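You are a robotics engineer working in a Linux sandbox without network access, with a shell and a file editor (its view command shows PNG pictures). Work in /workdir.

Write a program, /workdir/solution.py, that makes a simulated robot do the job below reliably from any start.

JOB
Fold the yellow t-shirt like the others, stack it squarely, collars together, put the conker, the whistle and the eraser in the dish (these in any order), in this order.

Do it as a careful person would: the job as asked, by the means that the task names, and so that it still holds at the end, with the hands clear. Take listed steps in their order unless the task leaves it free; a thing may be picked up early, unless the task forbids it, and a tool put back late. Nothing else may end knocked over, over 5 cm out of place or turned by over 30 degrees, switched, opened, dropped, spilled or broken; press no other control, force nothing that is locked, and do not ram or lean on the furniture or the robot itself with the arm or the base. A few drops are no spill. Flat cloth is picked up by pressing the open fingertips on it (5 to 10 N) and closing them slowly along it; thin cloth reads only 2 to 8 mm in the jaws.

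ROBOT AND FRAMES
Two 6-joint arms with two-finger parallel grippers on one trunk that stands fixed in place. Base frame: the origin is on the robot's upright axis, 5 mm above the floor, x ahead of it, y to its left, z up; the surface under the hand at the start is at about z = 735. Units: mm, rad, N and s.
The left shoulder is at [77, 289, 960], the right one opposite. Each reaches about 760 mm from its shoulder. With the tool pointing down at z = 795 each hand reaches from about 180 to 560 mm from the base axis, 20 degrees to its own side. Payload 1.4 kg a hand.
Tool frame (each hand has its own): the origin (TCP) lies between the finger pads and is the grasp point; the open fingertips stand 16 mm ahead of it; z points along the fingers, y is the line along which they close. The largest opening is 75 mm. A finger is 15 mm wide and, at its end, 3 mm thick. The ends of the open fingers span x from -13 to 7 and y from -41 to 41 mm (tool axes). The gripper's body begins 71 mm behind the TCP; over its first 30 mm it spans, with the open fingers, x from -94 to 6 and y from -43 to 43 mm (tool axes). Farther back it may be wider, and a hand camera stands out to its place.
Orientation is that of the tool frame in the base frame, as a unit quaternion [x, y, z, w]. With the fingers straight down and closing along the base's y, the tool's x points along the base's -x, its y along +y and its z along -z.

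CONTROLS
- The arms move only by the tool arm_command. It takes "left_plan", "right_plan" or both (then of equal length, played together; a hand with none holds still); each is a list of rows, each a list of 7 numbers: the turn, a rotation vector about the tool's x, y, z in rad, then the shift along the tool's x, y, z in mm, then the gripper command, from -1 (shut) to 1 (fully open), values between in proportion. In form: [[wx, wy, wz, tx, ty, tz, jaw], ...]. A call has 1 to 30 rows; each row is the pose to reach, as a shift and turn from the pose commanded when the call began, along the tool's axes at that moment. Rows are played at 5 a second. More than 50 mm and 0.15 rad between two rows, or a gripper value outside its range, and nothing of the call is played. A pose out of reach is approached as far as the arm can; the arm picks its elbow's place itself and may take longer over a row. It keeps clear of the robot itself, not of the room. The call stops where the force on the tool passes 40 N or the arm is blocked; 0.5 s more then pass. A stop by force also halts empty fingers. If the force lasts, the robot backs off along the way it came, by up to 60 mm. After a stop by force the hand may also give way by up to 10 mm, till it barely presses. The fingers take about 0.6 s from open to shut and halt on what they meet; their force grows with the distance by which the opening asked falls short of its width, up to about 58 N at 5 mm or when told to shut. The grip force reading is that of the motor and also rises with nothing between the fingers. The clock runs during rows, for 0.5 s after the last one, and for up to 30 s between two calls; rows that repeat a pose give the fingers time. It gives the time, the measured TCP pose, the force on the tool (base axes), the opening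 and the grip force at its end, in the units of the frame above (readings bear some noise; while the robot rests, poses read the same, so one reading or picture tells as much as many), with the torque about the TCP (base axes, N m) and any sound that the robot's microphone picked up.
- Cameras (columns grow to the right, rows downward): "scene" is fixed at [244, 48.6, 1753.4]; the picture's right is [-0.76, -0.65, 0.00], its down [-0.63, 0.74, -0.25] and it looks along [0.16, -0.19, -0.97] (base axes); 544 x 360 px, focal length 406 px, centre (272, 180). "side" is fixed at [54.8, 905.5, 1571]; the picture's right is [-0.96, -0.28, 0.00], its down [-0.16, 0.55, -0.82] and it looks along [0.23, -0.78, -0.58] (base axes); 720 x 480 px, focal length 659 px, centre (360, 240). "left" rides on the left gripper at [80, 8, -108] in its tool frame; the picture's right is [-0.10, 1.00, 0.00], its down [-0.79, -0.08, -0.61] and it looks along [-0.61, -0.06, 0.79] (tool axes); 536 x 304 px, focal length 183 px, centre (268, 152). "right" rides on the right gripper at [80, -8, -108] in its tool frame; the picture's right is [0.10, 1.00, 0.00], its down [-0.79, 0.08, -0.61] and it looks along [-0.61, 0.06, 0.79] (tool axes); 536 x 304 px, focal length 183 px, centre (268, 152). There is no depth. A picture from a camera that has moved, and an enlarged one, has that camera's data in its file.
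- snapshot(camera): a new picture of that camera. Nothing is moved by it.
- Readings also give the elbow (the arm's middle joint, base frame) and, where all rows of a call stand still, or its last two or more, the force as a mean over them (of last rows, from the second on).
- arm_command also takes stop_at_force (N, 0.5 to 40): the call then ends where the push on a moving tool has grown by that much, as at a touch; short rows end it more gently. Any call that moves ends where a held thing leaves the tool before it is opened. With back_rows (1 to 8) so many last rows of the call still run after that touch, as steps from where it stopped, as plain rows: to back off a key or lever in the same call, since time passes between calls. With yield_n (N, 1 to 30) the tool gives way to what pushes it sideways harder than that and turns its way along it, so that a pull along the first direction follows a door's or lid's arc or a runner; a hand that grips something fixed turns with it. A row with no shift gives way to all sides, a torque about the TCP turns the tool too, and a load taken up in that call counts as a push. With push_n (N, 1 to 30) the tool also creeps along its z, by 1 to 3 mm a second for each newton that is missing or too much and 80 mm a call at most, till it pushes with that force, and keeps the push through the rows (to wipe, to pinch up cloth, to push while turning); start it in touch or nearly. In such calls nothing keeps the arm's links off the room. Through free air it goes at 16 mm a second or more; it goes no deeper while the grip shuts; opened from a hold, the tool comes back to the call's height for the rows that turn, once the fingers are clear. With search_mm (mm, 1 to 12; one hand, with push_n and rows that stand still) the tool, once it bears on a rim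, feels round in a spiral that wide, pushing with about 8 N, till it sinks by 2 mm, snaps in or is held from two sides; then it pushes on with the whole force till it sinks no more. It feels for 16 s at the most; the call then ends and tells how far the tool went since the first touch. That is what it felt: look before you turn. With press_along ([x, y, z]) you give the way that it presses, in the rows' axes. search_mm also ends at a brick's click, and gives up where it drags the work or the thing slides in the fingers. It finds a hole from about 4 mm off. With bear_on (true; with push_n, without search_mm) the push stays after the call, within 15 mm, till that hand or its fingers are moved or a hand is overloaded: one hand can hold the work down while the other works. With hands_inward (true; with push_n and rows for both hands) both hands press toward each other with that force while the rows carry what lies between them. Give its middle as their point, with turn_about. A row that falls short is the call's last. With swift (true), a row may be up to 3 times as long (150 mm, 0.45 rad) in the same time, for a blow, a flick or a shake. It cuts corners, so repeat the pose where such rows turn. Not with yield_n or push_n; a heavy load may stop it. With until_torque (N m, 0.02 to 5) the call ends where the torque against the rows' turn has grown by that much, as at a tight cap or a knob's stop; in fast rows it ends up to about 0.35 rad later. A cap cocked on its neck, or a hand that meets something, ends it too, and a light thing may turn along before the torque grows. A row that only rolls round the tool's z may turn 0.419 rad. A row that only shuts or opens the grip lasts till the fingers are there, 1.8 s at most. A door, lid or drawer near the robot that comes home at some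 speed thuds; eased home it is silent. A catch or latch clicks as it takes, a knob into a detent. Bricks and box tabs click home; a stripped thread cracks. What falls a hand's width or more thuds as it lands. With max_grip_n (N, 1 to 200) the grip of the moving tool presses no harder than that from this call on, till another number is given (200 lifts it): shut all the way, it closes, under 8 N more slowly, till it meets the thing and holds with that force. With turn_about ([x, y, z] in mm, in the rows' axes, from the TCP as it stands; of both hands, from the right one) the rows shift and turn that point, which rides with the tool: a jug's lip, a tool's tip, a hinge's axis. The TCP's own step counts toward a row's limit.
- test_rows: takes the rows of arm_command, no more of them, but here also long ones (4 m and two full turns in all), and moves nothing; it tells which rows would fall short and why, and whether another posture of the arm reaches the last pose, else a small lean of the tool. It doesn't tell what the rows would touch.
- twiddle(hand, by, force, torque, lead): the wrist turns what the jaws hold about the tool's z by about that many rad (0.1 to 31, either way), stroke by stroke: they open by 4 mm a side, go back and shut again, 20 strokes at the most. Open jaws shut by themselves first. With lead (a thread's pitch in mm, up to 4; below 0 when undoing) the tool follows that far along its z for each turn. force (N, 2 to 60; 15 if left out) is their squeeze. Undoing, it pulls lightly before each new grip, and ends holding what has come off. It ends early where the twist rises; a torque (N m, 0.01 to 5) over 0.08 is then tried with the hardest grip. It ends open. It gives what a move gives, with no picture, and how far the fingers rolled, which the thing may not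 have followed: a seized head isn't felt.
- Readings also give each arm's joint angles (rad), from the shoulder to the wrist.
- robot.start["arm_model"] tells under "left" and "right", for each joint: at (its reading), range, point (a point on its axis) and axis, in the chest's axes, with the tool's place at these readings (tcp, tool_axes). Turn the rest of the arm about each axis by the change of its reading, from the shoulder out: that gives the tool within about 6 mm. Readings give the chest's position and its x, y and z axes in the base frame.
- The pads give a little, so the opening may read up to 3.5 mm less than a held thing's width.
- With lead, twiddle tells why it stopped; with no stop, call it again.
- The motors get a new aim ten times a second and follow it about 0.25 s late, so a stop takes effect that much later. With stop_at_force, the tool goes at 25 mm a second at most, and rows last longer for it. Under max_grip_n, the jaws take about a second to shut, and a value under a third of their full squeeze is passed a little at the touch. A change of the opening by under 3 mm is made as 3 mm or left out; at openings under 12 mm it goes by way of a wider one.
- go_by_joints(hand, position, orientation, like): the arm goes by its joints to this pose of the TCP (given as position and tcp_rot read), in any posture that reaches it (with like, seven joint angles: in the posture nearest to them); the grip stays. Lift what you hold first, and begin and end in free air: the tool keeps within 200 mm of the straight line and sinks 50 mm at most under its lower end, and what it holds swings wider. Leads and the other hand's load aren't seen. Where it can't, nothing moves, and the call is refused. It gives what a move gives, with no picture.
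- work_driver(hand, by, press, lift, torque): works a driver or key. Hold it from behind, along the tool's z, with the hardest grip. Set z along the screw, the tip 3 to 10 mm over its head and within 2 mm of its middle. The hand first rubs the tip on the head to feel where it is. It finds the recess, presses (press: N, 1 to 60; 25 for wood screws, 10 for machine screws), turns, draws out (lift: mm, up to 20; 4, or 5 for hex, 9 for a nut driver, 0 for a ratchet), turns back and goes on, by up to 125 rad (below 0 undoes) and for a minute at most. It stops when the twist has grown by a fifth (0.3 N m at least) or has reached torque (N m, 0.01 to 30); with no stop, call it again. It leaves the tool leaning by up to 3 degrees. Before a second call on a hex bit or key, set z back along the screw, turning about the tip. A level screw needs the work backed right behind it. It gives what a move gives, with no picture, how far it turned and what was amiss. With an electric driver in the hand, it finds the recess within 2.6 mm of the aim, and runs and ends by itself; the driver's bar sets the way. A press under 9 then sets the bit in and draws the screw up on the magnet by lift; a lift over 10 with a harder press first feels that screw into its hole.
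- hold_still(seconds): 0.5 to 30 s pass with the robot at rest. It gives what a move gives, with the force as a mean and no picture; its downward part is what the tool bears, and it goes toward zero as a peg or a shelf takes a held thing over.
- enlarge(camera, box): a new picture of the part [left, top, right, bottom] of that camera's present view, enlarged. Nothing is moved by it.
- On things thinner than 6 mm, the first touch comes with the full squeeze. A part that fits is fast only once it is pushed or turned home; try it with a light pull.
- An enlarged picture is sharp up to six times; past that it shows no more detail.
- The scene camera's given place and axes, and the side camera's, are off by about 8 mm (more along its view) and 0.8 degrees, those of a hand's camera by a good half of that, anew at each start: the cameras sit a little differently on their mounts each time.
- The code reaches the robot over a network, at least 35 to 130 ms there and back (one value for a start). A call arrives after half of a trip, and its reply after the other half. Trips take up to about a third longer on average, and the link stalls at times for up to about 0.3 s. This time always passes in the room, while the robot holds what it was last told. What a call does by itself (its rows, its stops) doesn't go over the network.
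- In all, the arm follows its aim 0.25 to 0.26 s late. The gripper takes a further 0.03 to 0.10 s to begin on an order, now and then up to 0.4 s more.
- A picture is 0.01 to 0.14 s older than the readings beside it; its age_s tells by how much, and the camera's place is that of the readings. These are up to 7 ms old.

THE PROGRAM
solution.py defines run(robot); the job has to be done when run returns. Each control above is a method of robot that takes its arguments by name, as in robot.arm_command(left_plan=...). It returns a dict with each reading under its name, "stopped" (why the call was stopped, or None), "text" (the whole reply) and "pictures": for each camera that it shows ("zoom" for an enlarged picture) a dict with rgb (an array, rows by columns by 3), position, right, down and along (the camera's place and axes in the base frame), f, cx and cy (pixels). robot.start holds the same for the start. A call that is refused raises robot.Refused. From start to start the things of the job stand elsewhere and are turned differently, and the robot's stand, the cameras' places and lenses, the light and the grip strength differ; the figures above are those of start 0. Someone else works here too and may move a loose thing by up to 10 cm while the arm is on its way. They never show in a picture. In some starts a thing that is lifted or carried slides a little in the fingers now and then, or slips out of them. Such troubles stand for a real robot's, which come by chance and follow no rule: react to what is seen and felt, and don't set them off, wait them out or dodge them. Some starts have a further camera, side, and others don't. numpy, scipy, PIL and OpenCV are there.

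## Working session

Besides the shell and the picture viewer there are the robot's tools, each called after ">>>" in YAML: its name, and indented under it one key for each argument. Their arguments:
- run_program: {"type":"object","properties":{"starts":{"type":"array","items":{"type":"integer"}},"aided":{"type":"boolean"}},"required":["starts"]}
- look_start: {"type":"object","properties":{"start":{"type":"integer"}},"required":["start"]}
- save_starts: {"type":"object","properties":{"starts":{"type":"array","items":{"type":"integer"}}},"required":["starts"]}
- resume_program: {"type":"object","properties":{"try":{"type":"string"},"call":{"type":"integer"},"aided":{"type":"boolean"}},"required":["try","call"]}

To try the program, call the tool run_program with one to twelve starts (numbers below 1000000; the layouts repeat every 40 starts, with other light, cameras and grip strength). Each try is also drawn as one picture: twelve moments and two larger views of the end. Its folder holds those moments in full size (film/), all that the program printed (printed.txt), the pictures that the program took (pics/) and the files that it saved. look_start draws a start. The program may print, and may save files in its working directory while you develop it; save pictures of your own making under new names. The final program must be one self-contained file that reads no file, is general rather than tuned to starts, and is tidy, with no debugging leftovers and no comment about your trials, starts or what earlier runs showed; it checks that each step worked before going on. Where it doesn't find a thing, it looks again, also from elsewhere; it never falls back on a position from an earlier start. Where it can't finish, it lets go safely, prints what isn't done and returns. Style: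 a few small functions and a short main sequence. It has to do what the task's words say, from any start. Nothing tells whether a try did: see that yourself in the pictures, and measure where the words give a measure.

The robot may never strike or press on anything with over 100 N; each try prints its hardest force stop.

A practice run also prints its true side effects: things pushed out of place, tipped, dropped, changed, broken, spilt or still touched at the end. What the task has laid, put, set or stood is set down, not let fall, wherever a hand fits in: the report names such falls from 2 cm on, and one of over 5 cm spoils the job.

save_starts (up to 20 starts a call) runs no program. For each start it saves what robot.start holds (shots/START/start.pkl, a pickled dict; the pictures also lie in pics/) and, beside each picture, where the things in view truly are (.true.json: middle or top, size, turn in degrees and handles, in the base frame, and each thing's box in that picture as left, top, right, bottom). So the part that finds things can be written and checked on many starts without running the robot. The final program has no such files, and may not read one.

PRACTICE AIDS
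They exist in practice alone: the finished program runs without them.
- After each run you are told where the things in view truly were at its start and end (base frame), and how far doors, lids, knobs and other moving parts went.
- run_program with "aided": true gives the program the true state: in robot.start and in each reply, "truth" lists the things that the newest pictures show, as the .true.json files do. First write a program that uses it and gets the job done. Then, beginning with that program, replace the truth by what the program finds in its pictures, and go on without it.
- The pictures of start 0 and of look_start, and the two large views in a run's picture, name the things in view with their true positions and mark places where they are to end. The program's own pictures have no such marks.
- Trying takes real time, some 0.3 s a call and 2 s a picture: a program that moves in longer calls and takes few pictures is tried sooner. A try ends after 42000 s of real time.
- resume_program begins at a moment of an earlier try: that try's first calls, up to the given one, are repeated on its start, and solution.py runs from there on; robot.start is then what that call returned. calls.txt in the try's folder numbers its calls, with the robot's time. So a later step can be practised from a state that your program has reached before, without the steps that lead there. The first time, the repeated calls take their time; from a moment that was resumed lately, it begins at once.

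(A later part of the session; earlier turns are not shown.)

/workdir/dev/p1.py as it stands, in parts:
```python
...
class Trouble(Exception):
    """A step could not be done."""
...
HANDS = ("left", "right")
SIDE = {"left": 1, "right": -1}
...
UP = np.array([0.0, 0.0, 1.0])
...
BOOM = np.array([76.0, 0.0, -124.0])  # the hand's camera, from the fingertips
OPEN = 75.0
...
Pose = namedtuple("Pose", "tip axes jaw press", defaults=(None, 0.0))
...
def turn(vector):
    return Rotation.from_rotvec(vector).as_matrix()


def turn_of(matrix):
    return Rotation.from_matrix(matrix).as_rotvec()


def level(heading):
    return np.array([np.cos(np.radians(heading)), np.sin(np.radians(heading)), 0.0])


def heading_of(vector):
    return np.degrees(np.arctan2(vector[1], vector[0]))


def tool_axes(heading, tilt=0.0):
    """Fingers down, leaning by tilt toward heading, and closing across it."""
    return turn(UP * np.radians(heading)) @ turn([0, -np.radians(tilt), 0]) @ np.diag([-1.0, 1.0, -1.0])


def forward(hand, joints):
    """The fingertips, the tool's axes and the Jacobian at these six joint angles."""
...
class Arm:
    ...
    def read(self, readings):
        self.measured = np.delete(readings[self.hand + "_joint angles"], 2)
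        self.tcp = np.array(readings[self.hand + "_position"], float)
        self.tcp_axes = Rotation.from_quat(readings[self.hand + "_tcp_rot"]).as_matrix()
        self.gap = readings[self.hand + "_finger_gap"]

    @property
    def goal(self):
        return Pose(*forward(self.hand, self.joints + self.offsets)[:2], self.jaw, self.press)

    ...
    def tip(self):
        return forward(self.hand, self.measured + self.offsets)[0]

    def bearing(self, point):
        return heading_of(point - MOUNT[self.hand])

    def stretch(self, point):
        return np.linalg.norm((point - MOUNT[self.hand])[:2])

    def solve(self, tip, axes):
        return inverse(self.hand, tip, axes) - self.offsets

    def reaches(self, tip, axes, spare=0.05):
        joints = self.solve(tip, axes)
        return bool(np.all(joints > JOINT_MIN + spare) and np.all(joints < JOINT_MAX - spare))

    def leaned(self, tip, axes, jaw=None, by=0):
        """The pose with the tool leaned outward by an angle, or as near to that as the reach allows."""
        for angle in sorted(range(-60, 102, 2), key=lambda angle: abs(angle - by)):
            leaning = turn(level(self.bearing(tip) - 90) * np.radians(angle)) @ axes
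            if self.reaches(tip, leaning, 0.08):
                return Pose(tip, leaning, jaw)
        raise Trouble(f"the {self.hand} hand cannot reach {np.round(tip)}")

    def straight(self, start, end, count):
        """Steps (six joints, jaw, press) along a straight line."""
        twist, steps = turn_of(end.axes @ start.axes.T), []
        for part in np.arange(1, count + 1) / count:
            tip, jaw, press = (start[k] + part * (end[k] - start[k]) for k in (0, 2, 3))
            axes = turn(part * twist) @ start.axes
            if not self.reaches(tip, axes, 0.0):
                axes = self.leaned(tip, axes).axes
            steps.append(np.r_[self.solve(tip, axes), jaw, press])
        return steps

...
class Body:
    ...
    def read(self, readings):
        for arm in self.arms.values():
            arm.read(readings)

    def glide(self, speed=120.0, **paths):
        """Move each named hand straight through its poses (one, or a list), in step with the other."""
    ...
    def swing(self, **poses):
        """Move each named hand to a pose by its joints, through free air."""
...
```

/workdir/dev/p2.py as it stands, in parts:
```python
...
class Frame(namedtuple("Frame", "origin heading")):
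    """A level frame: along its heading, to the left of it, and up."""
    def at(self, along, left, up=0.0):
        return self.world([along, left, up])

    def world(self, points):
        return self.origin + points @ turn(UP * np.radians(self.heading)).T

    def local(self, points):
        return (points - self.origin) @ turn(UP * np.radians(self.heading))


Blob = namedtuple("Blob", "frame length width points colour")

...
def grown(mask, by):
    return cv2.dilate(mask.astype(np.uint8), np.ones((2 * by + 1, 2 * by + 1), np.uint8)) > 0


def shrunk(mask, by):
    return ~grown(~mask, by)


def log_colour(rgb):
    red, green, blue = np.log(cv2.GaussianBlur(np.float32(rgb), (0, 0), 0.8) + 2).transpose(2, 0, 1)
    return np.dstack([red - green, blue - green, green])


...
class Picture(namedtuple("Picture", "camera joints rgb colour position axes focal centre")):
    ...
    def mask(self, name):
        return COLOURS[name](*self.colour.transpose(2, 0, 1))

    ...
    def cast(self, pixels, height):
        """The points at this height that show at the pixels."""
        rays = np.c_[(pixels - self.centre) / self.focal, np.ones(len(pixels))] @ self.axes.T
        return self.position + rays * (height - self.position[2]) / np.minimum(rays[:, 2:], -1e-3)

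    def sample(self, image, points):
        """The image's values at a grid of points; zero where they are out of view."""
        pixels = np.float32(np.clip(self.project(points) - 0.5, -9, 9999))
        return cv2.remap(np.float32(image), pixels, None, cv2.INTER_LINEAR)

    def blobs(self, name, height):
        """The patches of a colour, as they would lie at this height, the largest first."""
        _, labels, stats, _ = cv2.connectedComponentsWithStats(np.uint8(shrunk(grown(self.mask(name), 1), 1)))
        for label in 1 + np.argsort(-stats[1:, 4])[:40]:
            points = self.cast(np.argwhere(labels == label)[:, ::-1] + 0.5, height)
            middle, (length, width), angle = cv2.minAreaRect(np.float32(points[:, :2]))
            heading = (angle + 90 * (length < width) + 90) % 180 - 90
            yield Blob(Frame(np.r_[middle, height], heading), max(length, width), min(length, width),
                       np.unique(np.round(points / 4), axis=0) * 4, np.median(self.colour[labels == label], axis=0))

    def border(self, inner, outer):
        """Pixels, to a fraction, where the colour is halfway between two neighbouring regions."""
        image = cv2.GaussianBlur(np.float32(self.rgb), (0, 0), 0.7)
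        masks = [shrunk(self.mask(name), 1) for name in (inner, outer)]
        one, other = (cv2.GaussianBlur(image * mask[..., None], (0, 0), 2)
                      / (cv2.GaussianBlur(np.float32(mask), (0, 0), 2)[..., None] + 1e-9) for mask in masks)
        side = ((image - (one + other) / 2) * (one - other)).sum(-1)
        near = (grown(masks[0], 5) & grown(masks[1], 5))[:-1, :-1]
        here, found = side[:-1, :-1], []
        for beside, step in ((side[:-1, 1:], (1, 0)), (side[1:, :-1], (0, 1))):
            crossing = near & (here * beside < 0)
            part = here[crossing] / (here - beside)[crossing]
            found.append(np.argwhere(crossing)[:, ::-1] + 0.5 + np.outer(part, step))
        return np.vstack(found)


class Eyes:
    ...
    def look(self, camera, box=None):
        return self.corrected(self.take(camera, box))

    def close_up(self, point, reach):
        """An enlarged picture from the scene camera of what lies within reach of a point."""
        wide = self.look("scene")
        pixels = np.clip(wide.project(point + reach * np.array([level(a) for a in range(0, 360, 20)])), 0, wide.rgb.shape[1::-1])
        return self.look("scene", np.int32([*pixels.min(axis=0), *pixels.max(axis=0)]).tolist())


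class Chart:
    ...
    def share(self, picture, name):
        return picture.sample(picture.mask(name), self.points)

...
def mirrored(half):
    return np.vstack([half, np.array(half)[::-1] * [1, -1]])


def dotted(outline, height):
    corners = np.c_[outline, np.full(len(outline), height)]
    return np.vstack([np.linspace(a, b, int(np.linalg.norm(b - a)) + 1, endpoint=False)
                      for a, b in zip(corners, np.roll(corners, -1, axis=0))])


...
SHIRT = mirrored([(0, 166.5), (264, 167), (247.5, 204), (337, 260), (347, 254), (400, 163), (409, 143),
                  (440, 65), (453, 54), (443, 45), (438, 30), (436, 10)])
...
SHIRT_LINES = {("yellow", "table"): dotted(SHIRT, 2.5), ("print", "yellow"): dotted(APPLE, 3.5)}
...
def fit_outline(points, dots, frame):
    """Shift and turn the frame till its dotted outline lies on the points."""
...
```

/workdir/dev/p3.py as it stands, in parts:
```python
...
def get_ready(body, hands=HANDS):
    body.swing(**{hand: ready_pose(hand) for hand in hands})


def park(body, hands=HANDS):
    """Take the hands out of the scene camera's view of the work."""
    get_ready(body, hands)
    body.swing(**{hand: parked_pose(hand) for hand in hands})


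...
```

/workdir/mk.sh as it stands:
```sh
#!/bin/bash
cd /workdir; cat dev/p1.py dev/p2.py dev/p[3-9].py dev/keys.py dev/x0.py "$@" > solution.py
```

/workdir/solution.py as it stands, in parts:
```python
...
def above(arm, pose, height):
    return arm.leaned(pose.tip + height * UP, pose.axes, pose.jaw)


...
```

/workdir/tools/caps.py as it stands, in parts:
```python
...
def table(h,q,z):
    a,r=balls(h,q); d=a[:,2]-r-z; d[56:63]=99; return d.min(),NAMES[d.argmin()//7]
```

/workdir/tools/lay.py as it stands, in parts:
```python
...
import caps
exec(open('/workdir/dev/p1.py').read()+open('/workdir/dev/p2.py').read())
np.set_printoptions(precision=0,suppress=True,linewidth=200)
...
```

View /workdir/view/a.png

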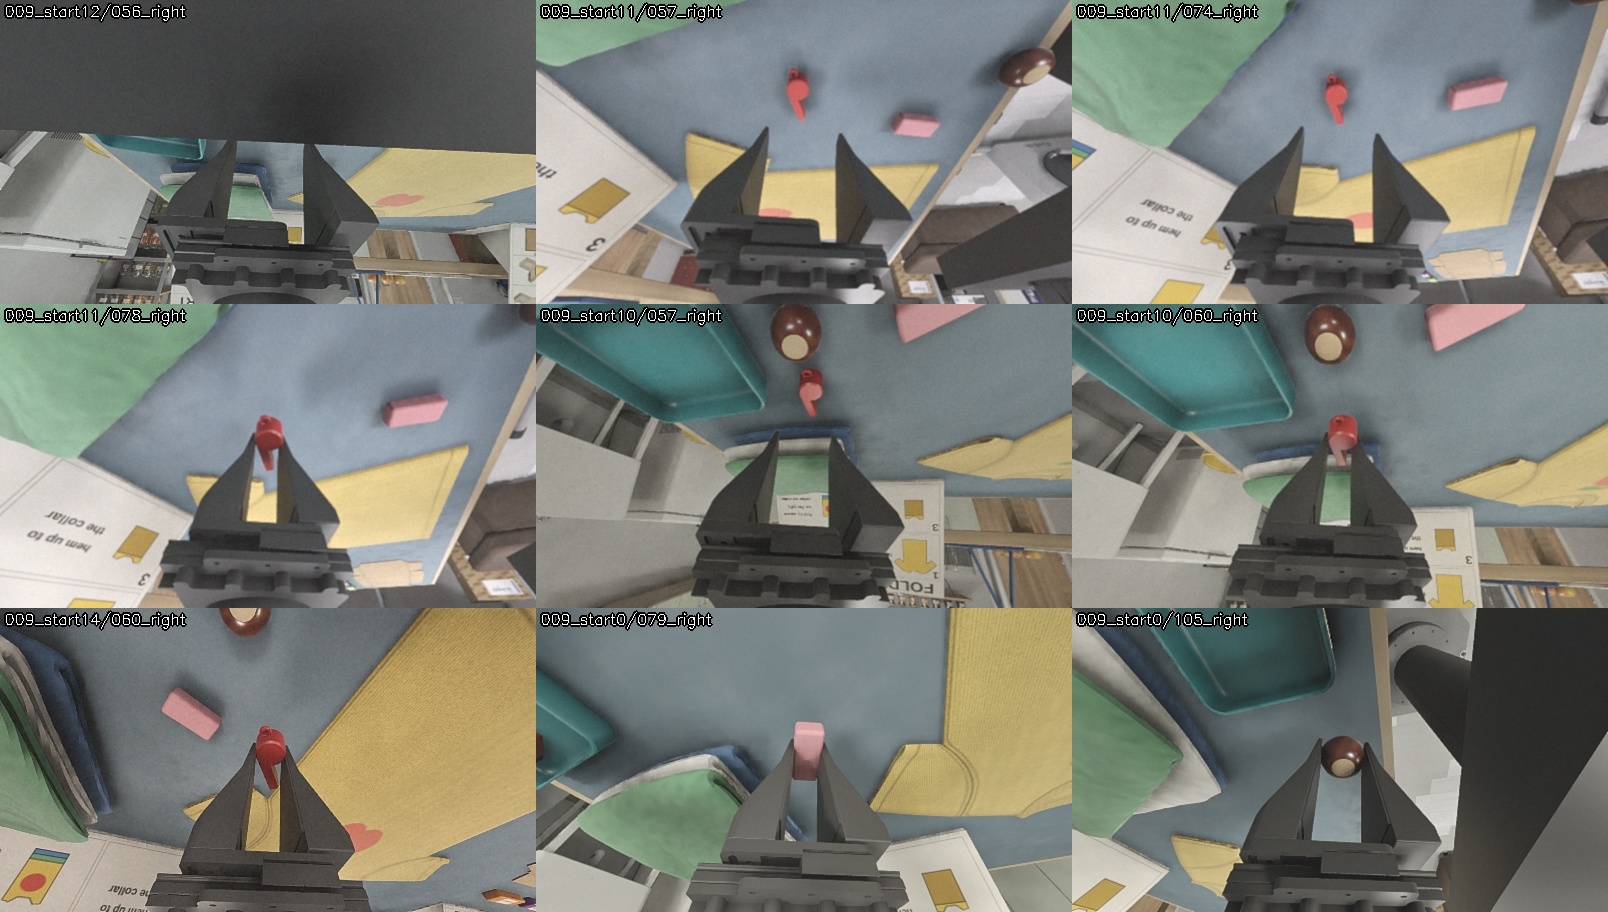

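```bash
cd /workdir && python3 - <<'EOF'
s=open('dev/p2.py').read()
a=s.index('    def blobs('); b=s.index('    def border(')
s=s[:a]+'''    def blobs(self, name, height):
        """The patches of a colour, as they would lie at this height, the largest first."""
        patches = cv2.findContours(np.uint8(shrunk(grown(self.mask(name), 1), 1)), cv2.RETR_EXTERNAL, cv2.CHAIN_APPROX_NONE)[0]
        for patch in sorted(patches, key=cv2.contourArea, reverse=True)[:40]:
            inside = cv2.drawContours(np.zeros(self.rgb.shape[:2], np.uint8), [patch], 0, 1, -1)
            points = self.cast(np.argwhere(inside)[:, ::-1] + 0.5, height)
            depth = cv2.distanceTransform(inside, cv2.DIST_L2, 5)[inside > 0]
            middle, (length, width), angle = cv2.minAreaRect(np.float32(points[:, :2]))
            heading = (angle + 90 * (length < width) + 90) % 180 - 90
            yield Blob(Frame(np.r_[middle, height], heading), max(length, width), min(length, width),
                       points, np.average(points, axis=0, weights=depth**4))

'''+s[b:]
s=s.replace('"frame length width points colour"','"frame length width points core"').replace('''def log_colour(rgb):''','''def thinned(points, step):
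    return np.unique(np.round(points / step), axis=0) * step


def log_colour(rgb):''')
open('dev/p2.py','w').write(s)
s=open('dev/p1.py').read()
s=s.replace('''    def straight(self, start, end, count):''','''    def above(self, pose, height):
        return self.leaned(pose.tip + height * UP, pose.axes, pose.jaw)

    def straight(self, start, end, count):''')
open('dev/p1.py','w').write(s)
EOF
cat > dev/p4.py <<'EOF'


# ---------------------------------------------------------------- pile, dish and small things

Kind = namedtuple("Kind", "length width height colour")
PILE = Kind(222, 180, 62, "green")
DISH = Kind(125, 105, 28, "dish")
DISH_FLOOR = 4.0
THING_COUNT = 3
THING_HEIGHT = 22.0
TRUNK_EDGE = np.linspace([172, -450, 880], [172, 450, 880], 60)


def rectangle(length, width):
    return mirrored([(-length / 2, width / 2), (length / 2, width / 2)])


class Scene:
    """What has been seen on the table: the pile, the dish and the small things."""

    def __init__(self, body, eyes, height):
        self.body, self.eyes, self.height = body, eyes, height
        self.pile = self.dish = None
        self.pile_height = PILE.height
        self.things = []

    def find(self, picture, kind):
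        """The frame, on the table, of the pile or the dish; None if the picture doesn't show it whole."""
        for blob in picture.blobs(kind.colour, self.height + 0.85 * kind.height):
            if abs(blob.length / kind.length - 1) < 0.13 and abs(blob.width / kind.width - 1) < 0.13:
                return Frame(blob.frame.at(0, 0, -0.85 * kind.height), blob.frame.heading)
        return None

    def find_things(self, picture):
        ground = picture.mask("table") | picture.mask("dish")
        ring = 38 * np.array([[level(angle) for angle in range(0, 360, 10)]])
        return [blob._replace(points=thinned(blob.points, 4)) for blob in picture.blobs("warm", self.height + THING_HEIGHT / 2)
                if blob.width > 12 and blob.length > 20 and np.linalg.norm(blob.core - self.dish.origin) < 480
                and (self.in_dish(blob) or blob.length < 105 and picture.sample(ground, blob.core + ring).mean() > 0.25)]

    def in_dish(self, thing):
        return np.all(np.abs(self.dish.local(thing.core)[:2]) < [DISH.length / 2, DISH.width / 2])

    def loose(self):
        return [thing for thing in self.things if not self.in_dish(thing)]

    def survey(self):
        park(self.body)
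        wide = self.eyes.look("scene")
        self.pile = self.find(wide, PILE) or self.pile
        self.dish = self.find(wide, DISH) or self.dish
        if not self.pile or not self.dish:
            raise Trouble("the pile or the dish is not to be seen")
        close = self.eyes.close_up(self.dish.origin + [60, 130, 0], 330)
        self.pile = self.find(close, PILE) or self.pile
        self.dish = self.find(close, DISH) or self.dish
        self.things = self.find_things(close)

    def obstacles(self):
        """Points on top of what a hand must not touch."""
        pile = self.pile.world(dotted(rectangle(PILE.length + 20, PILE.width + 20), self.pile_height)[::10])
        dish = self.dish.world(dotted(rectangle(DISH.length - 6, DISH.width - 6), DISH.height)[::5])
        return np.vstack([TRUNK_EDGE, pile, dish, *(thing.points + THING_HEIGHT / 2 * UP for thing in self.things)])


def clearance(pose, obstacles, held=()):
    """How far the hand, and the points it holds, keep from the obstacles and all that is under them."""
    half = pose.jaw / 2
    balls = [(x, side * y, z, radius) for side in (-1, 1) for x, y, z, radius in (
        (-2, half, -4, 6), (-8, half + 4, -25, 10), (-22, half + 12, -55, 20), (-84, 45, -102, 18), (-12, 45, -102, 18))]
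    balls = np.array([*balls, (*BOOM, 30), *((*point, 1) for point in held)])
    apart = (pose.tip + balls[:, :3] @ pose.axes.T)[:, None] - obstacles
    apart[..., 2] = np.maximum(apart[..., 2], 0)
    return (np.sqrt((apart**2).sum(axis=2).min(axis=1)) - balls[:, 3]).min()


def plan_grasp(scene, thing, hands):
    """The arm, pose and tilt for taking a thing at its thickest place."""
    obstacles, options = scene.obstacles(), []
    for hand, heading in product(hands, thing.frame.heading + np.arange(0, 360, 15)):
        arm, frame = scene.body.arms[hand], Frame(thing.core, heading)
        along, across, _ = frame.local(thing.points).T
        band = across[abs(along) < 9]
        for tilt, spare in product((0, 10, -10, 20, -20, 30), (36, 20)):
            pose = Pose(frame.at(-2, (band.max() + band.min()) / 2, 5 - THING_HEIGHT / 2), tool_axes(heading, tilt),
                        min(np.ptp(band) + spare, OPEN))
            if arm.reaches(pose.tip, pose.axes, 0.12):
                options.append((min(clearance(pose, obstacles), 10) + spare / 5 - np.ptp(band) / 3 - np.ptp(across) / 6
                                - abs(tilt) / 10 - abs(arm.solve(pose.tip, pose.axes)[5]), arm, pose, tilt))
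    if not options:
        raise Trouble("a small thing is out of reach")
    return max(options, key=lambda option: option[0])[1:]


def take(scene, thing, hands):
    """Pick a thing up after a look from just above it: (arm, tilt, the thing's points in the tool's axes)."""
    body = scene.body
    scene.things = [other for other in scene.things if other is not thing]
    arm, pose, tilt = plan_grasp(scene, thing, hands)
    get_ready(body, [arm.hand])
    for _ in range(4):
        body.swing(**{arm.hand: arm.above(pose, 140)})
        body.glide(**{arm.hand: arm.above(pose, 55)})
        seen = [(np.linalg.norm(other.core - thing.core), other) for other in scene.find_things(scene.eyes.look(arm.hand))]
        distance, thing = min(seen, key=lambda pair: pair[0], default=(np.inf, None))
        if distance > 25:
            raise Trouble("a small thing is no longer where it was")
        hovering, (_, pose, tilt) = pose, plan_grasp(scene, thing, [arm.hand])
        if np.linalg.norm(turn_of(pose.axes @ hovering.axes.T)) < 0.8:
            break
        body.glide(**{arm.hand: arm.above(hovering, 140)})
    else:
        body.swing(**{arm.hand: arm.above(pose, 140)})
    body.glide(80, **{arm.hand: [arm.above(pose, 40), pose, pose, pose._replace(jaw=0), pose._replace(jaw=0)]})
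    if arm.gap < 8:
        raise Trouble("the fingers missed a small thing")
    return arm, tilt, (thinned(thing.points, 6) - pose.tip) @ pose.axes


def carry(scene, arm, end, held):
    """Carry what is held to a pose, no higher than needed to clear all that is on the way."""
    start, obstacles = arm.goal, scene.obstacles()
    way = [Pose(tip, forward(arm.hand, joints + arm.offsets)[1], 0) for tip, joints in
           zip(np.linspace(start.tip, end.tip, 16), np.linspace(arm.joints, arm.solve(end.tip, end.axes), 16))]
    for height in (45, 65, 90, 115, 140):
        raised = [arm.above(pose, height) for pose in way]
        if min(clearance(pose._replace(jaw=arm.gap), obstacles, held) for pose in raised) > 14:
            break
    scene.body.glide(100, **{arm.hand: [*raised, arm.above(end, 12), arm.above(end, 4), end]})


def move_thing(scene, thing, hands, spots):
    """Take a thing and set it down on one of the spots, given as (point, merit), where there is room."""
    arm, tilt, held = take(scene, thing, hands)
    obstacles, options = scene.obstacles(), []
    for (point, merit), angle, more in product(spots, range(0, 360, 30), (0, 12, -12, 24)):
        pose = Pose(point + 5 * UP, tool_axes(scene.dish.heading + angle, tilt + more), arm.gap + 12)
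        if tilt + more < 38 and arm.reaches(pose.tip, pose.axes, 0.12):
            options.append((min(clearance(pose, obstacles, held), 6) + merit - abs(more) / 10 + (angle % 90 == 0), pose))
    if not options:
        raise Trouble("no place for a small thing is in reach")
    pose = max(options, key=lambda option: option[0])[1]
    carry(scene, arm, pose._replace(jaw=0), held)
    scene.body.glide(60, **{arm.hand: [pose._replace(jaw=0, press=1.5), pose, pose, pose, arm.above(pose, 50)]})
    scene.body.glide(**{arm.hand: arm.above(pose, 140)})


def let_go(body):
    """Open the hands where they are, and lift them clear."""
    for hand, arm in body.arms.items():
        with suppress(Trouble):
            body.glide(**{hand: [arm.goal._replace(jaw=min(arm.gap + 15, OPEN), press=0.0)] * 2})
            body.glide(**{hand: arm.above(arm.goal, np.clip(900 - arm.tip[2], 1, 130))})


def fill_dish(scene):
    """Put the small things in the dish one by one."""
    placed = 0
    for _ in range(12):
        scene.survey()
        if not scene.loose():
            break
        spots = [(scene.dish.at(along, left, DISH_FLOOR), np.hypot(along, left) / 12)
                 for along, left in product(range(-32, 33, 8), range(-24, 25, 8))]
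        try:
            move_thing(scene, min(scene.loose(), key=lambda thing: scene.body.right.stretch(thing.core)), ["right"], spots)
            placed += 1
        except Trouble as trouble:
            print("Trying again, as", trouble)
            let_go(scene.body)
    if scene.loose() or placed < THING_COUNT:
        raise Trouble("not all of the small things were found and put in the dish")
EOF
cat > dev/p5.py <<'EOF'


# ---------------------------------------------------------------- cloth

class K:
    F = 7; gH = 36; aH = 28; bH = -86; rh = 80; TR = 38
    gS = 50; aS = 395; bS = -100; lh = -10; TL = 34; FS = 7
    zt = 345; zr = 208; sp = 110; drag = 0; zend = 10; tight = 4
    g2 = 60; F2 = 8; inset = 18; rh2 = 60; lh2 = -70; tl2 = 15; fold = 236; hang = 222; slack = 0; lean = 75; back = 12


HALF_WIDTH = 92.0


def shot(tag):
    pass


def tilted(arm, tip, heading, least, jaw=None, most=46):
    """The pose with the fingertips level, tilted by the least angle from this one on that is in reach."""
    for tilt in np.arange(least, most + 1):
        if arm.reaches(tip, tool_axes(heading, tilt), 0.08):
            return Pose(tip, tool_axes(heading, tilt), jaw)
    return None


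def tilt_of(axes):
    return np.degrees(np.arccos(-axes[2, 2]))


def cloth_grip(scene, arm, tip, heading, tilt, jaw):
    """The pose for pinching cloth that is nearest to this heading and tilt, in reach and clear of all else."""
    obstacles, options = scene.obstacles(), []
    for askew, own_tilt in product(range(-50, 51, 5), range(0, 45, 2)):
        pose = Pose(tip, tool_axes(heading + askew, own_tilt), jaw)
        if arm.reaches(tip, pose.axes, 0.08):
            options.append((2 * min(clearance(pose, obstacles), 8) - abs(askew) / 3 - abs(own_tilt - tilt) / 2
                            - max(own_tilt - 38, 0), pose))
    if not options:
        raise Trouble(f"the {arm.hand} hand cannot reach the cloth at {np.round(tip)}")
    return max(options, key=lambda option: option[0])[1]


def pinch(body, arm, pose, force, least, most=12.0):
    """Press the open fingertips on the cloth and close them, till the jaws read between least and most."""
    for attempt in range(4):
        body.glide(200, **{arm.hand: arm.above(pose, 12 if attempt else 40)})
        closing = [pose._replace(jaw=jaw, press=force) for jaw in (*np.linspace(pose.jaw, 0, 7), 0)]
        body.glide(80, **{arm.hand: [arm.above(pose, 3), *closing]})
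        print("PINCH", arm.hand, attempt, arm.gap, round(heading_of(-pose.axes[:, 0])), round(tilt_of(pose.axes)), arm.tip - pose.tip, arm.force)
        shot(f"pinch{arm.hand}")
        if least < arm.gap < most or attempt == 3 and arm.gap > 0.8:
            body.glide(**{arm.hand: arm.above(arm.goal, 3)})
            return
        body.glide(**{arm.hand: [pose._replace(jaw=jaw, press=force / 2) for jaw in np.linspace(0, pose.jaw, 4)]})
        if arm.gap <= least:
            pose, force = pose._replace(jaw=min(pose.jaw + 10, OPEN)), force + 1
        else:
            pose, force = pose._replace(jaw=pose.jaw - 4), force - 1
    raise Trouble(f"the {arm.hand} hand got no hold of the cloth")


def slide(body, start, shift):
    """Press the left hand's open fingertips on the cloth and slide it over the table."""
    arm = body.left
    axes = tool_axes(arm.bearing(start))
    first, last = arm.leaned(start, axes, OPEN), arm.leaned(start + shift, axes, OPEN)
    get_ready(body, ["left"])
    body.glide(200, left=arm.above(first, 40))
    body.glide(80, left=[arm.above(first, 3), first._replace(press=5), last._replace(press=5), last, arm.above(last, 60)])


def refind_shirt(picture, shirt, near, reach):
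    """The shirt's frame as its lines within reach of a point give it."""
    border = picture.cast(picture.border("yellow", "table"), shirt.origin[2] + 2.5)
    return fit_outline(thinned(border[np.linalg.norm(border - near, axis=1) < reach], 1), SHIRT_LINES["yellow", "table"], shirt)


class Floor(Chart):
    """How far each place on the table is from its edge, and from all on it but the shirt and the small things."""

    def __init__(self, scene, shirt):
        super().__init__(Frame(np.array([500.0, 50.0, scene.height]), 0.0), 400, 550, 2.0)
        picture = scene.eyes.look("scene")
        free = np.uint8(self.share(picture, "table") > 0.5)
        cv2.fillPoly(free, [self.cells(shirt.world(dotted(SHIRT, 0)))], 1)
        for thing in scene.things:
            cv2.circle(free, self.cells(thing.frame.origin).tolist(), 15, 1, -1)
        self.room = self.step * cv2.distanceTransform(np.uint8(shrunk(grown(free, 4), 4)), cv2.DIST_L2, 5)

    def cells(self, points):
        return np.int32(np.clip((self.frame.local(points)[..., :2] - self.corner) / self.step, 0, np.array(self.points.shape[1::-1]) - 1))

    def room_at(self, points):
        column, row = self.cells(points).T
        return self.room[row, column]


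def in_the_way(strip, point):
    along, left, _ = strip.local(point)
    return along > -50 and left > -HALF_WIDTH - 55


def plan_strip(scene, floor):
    """Where to lay the shirt with its sides folded in: on free table, and in easy reach of both hands."""
    body, options = scene.body, []
    footprint = np.array(list(product(range(30, 481, 15), range(-120, 101, 20), [0])))
    for x, y, heading in product(range(240, 401, 10), range(60, 361, 10), range(-8, 17, 4)):
        strip = Frame(np.array([x, y, scene.height]), heading)
        hem, middle, shoulder = (strip.at(along, -HALF_WIDTH) for along in (K.aH, 215, K.aS))
        shortfalls = [body.left.stretch(shoulder) - 640, 1.5 * (body.right.stretch(middle) - 585), 3 * (280 - hem[0]),
                      PILE.width / 2 + 130 - scene.pile.local(middle)[1], hem[1] - 120]
        cost = (np.sum(np.maximum(shortfalls, 0) ** 2) / 40 + 4 * np.sum(floor.room_at(strip.world(footprint)) == 0)
                + 25 * sum(in_the_way(strip, thing.core) for thing in scene.things) + abs(heading) / 2)
        options.append((cost, strip))
    return min(options, key=lambda option: option[0])[1]


def clear_the_way(scene, floor, strip):
    """Set aside the small things that lie where the shirt is to be folded."""
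    grid = np.array(list(product(range(290, 500, 20), range(-400, 160, 20), [scene.height])))
    spots = [(point, min(room, 45) / 3 - np.linalg.norm(point - scene.dish.origin) / 100)
             for point, room in zip(grid, floor.room_at(grid)) if room > 30 and not in_the_way(strip, point + [0, 15, 0])]
    for _ in range(6):
        blocking = [thing for thing in scene.loose() if in_the_way(strip, thing.core)]
        if not blocking or not spots:
            return
        others = [thing.core for thing in scene.things if thing is not blocking[0]]
        try:
            move_thing(scene, blocking[0], HANDS, [(point, merit + min([70, *(np.linalg.norm(point - other) for other in others)]) / 4)
                                                   for point, merit in spots])
        except Trouble as trouble:
            print("Trying again, as", trouble)
            let_go(scene.body)
        scene.survey()


def take_fold_line(scene, shirt):
    """Pinch the line of the right side's fold: the right hand at the hem, the left at the shoulder."""
    body, eyes, left, right = scene.body, scene.eyes, scene.body.left, scene.body.right
    for _ in range(3):
        too_far = right.stretch(shirt.at(K.aH, K.bH)) - 630
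        if too_far < 0:
            break
        shift = (too_far + 35) * level(-90)
        slide(body, shirt.at(150, -70, 2), shift)
        park(body)
        shirt = refind_shirt(eyes.look("scene"), shirt._replace(origin=shirt.origin + 0.8 * shift), shirt.at(200, -100), 400)
        shot("slid")
    get_ready(body, ["right"])
    hem = shirt.at(K.aH + max(268 - shirt.at(K.aH, K.bH)[0], 0), K.bH, 2)
    pose = cloth_grip(scene, right, hem, shirt.heading + K.rh, K.TR, K.gH)
    body.swing(right=right.above(pose, 150))
    pinch(body, right, pose, K.F, 0.8, K.most)
    too_far = left.stretch(shirt.at(K.aS, K.bS)) - 630
    if too_far > 0:
        shift = 1.2 * too_far * level(shirt.heading + 200)
        body.glide(80, right=[right.above(right.goal, 15), right.leaned(hem + shift + 15 * UP, pose.axes)])
        shirt = shirt._replace(origin=shirt.origin + shift)
    get_ready(body, ["left"])
    body.glide(200, left=left.leaned(shirt.at(K.aS - 50, K.bS + 30, 130), tool_axes(shirt.heading + K.lh, 45), OPEN))
    was = shirt.at(K.aS, K.bS)
    shirt = refind_shirt(eyes.look("left"), shirt, was, 170)
    print("SHOULDER", shirt.at(K.aS, K.bS) - was, "pulled", too_far)
    pinch(body, left, cloth_grip(scene, left, shirt.at(K.aS, K.bS, 2), shirt.heading + K.lh, K.TL, K.gS), K.FS, 0.8)


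def fold_sides(scene, strip):
    """Hang the shirt from the fold line, lay its far side down face first, and come back over it."""
    body, left, right = scene.body, scene.body.left, scene.body.right
    line = left.goal.tip - right.goal.tip
    span, swivel = np.linalg.norm(line) + K.tight, strip.heading - heading_of(line)
    headings = {hand: heading_of(-arm.goal.axes[:, 0]) + swivel for hand, arm in body.arms.items()}

    def path(*places):
        poses = {hand: [] for hand in HANDS}
        for across, height in places:
            rise = min(height / 320, 1) ** 0.8
            poses["left"].append(left.leaned(strip.at(K.aS, across, height), tool_axes(headings["left"] - 10 * min(height / 150, 1), 42 + 30 * rise)))
            poses["right"].append(right.leaned(strip.at(K.aS - span, across, height), tool_axes(headings["right"] + (85 - headings["right"]) * min(height / 150, 1), 38 + 50 * rise)))
        return poses

    body.glide(140, left=left.leaned(left.goal.tip + 110 * UP, left.goal.axes, by=18), right=right.leaned(right.goal.tip + 110 * UP, right.goal.axes, by=22))
    turning = K.zr - HALF_WIDTH - K.drag
    body.glide(160, **path((turning + K.zr - K.zt - 10, K.zt)))
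    shot("1top")
    body.glide(K.sp, **path((turning, K.zr), (70 - HALF_WIDTH, 70), (K.zend - HALF_WIDTH, K.zend + np.clip(left.stretch(strip.at(K.aS, -HALF_WIDTH)) - 640, 0, 60) / 3)))
    print("HOLD", left.gap, right.gap)
    release(body, 22)


def release(body, jaw):
    """Open both hands a little and draw them back along the fingers, then up."""
    paths = {}
    for hand, arm in body.arms.items():
        pose = arm.goal._replace(jaw=jaw)
        back = arm.leaned(pose.tip - 35 * pose.axes[:, 2], pose.axes)
        paths[hand] = [pose, pose, back, arm.leaned(back.tip + 90 * UP - 20 * level(arm.bearing(back.tip)), back.axes)]
    body.glide(100, **paths)
    get_ready(body, ["right"])


def see_strip(scene, strip):
    """The frame on the strip's middle line at its cross fold, and the strip's width there."""
    park(scene.body)
    blob = next(scene.eyes.close_up(strip.at(225, 0), 320).blobs("yellow", scene.height + 8))
    frame = blob.frame
    for _ in range(2):
        along, left, _ = frame.local(blob.points).T
        stations = along.max() - np.arange(70, 400, 10)
        edges = np.array([np.percentile(left[abs(along - station) < 5], [0.5, 99.5]) for station in stations])
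        slope, offset = np.polyfit(stations, edges.mean(axis=1), 1)
        frame = Frame(frame.at(0, offset), frame.heading + np.degrees(slope))
    along, left, _ = frame.local(blob.points).T
    fold = np.mean([along[left * side > 0].max() for side in (1, -1)]) - K.fold
    right_edge, left_edge = np.percentile(left[abs(along - fold) < 20], [0.5, 99.5])
    print("STRIP", strip.local(frame.at(fold, 0)), round(frame.heading - strip.heading, 1), "len", round(np.ptp(along)), "widths", np.ptp(edges, axis=1)[::4].round())
    return Frame(frame.at(fold, (left_edge + right_edge) / 2, -8), frame.heading), left_edge - right_edge


def stack(scene, middle, width):
    """Lift the strip by its middle, so that it hangs double, and lay it on the pile from the far edge on."""
    body, left, right, pile = scene.body, scene.body.left, scene.body.right, scene.pile
    half = width / 2 - K.inset
    get_ready(body)
    grips = {"left": cloth_grip(scene, left, middle.at(0, half, 5), middle.heading + K.lh2, K.tl2, K.g2),
             "right": cloth_grip(scene, right, middle.at(0, -half, 5), middle.heading + K.rh2, 34, K.g2)}
    body.swing(**{hand: arm.above(grips[hand], 130) for hand, arm in body.arms.items()})
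    for hand in ("right", "left"):
        pinch(body, body.arms[hand], grips[hand], K.F2, K.least2)

    def pair(frame, along, height, lean):
        swivel = turn(UP * np.radians(frame.heading - middle.heading))
        return {hand: arm.leaned(frame.at(along, SIDE[hand] * (half - K.slack), height), swivel @ grips[hand].axes,
                                 by=max(lean - tilt_of(grips[hand].axes), 0)) for hand, arm in body.arms.items()}

    def follow(speed, *pairs):
        body.glide(speed, **{hand: [poses[hand] for poses in pairs] for hand in HANDS})

    near, top = K.back - PILE.length / 2, PILE.height
    follow(140, pair(middle, 0, 120, 40), pair(middle, 0, top + K.hang + 35, 70))
    shot("6hang")
    follow(130, pair(pile, near + 205, top + K.hang + 30, K.lean))
    shot("7over")
    follow(100, pair(pile, near + 205, top + K.hang, K.lean), pair(pile, near + 100, top + 115, K.lean), pair(pile, near, top + 18, K.lean - 20))
    print("HOLD", left.gap, right.gap)
    shot("8laid")
    release(body, 25)
    scene.pile_height += 35
EOF
python3 - <<'EOF'
s=open('/workdir/dev/p1.py').read()
s=s.replace('''        self.gap = readings[self.hand + "_finger_gap"]
''','''        self.gap = readings[self.hand + "_finger_gap"]
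        self.force = readings[self.hand + "_ft_force"]
''')
open('/workdir/dev/p1.py','w').write(s)
EOF
sed -i 's/    F = 7; gH/    most = 2.6; least2 = 3; F = 7; gH/' dev/p5.py
```

```text
(no output)
```

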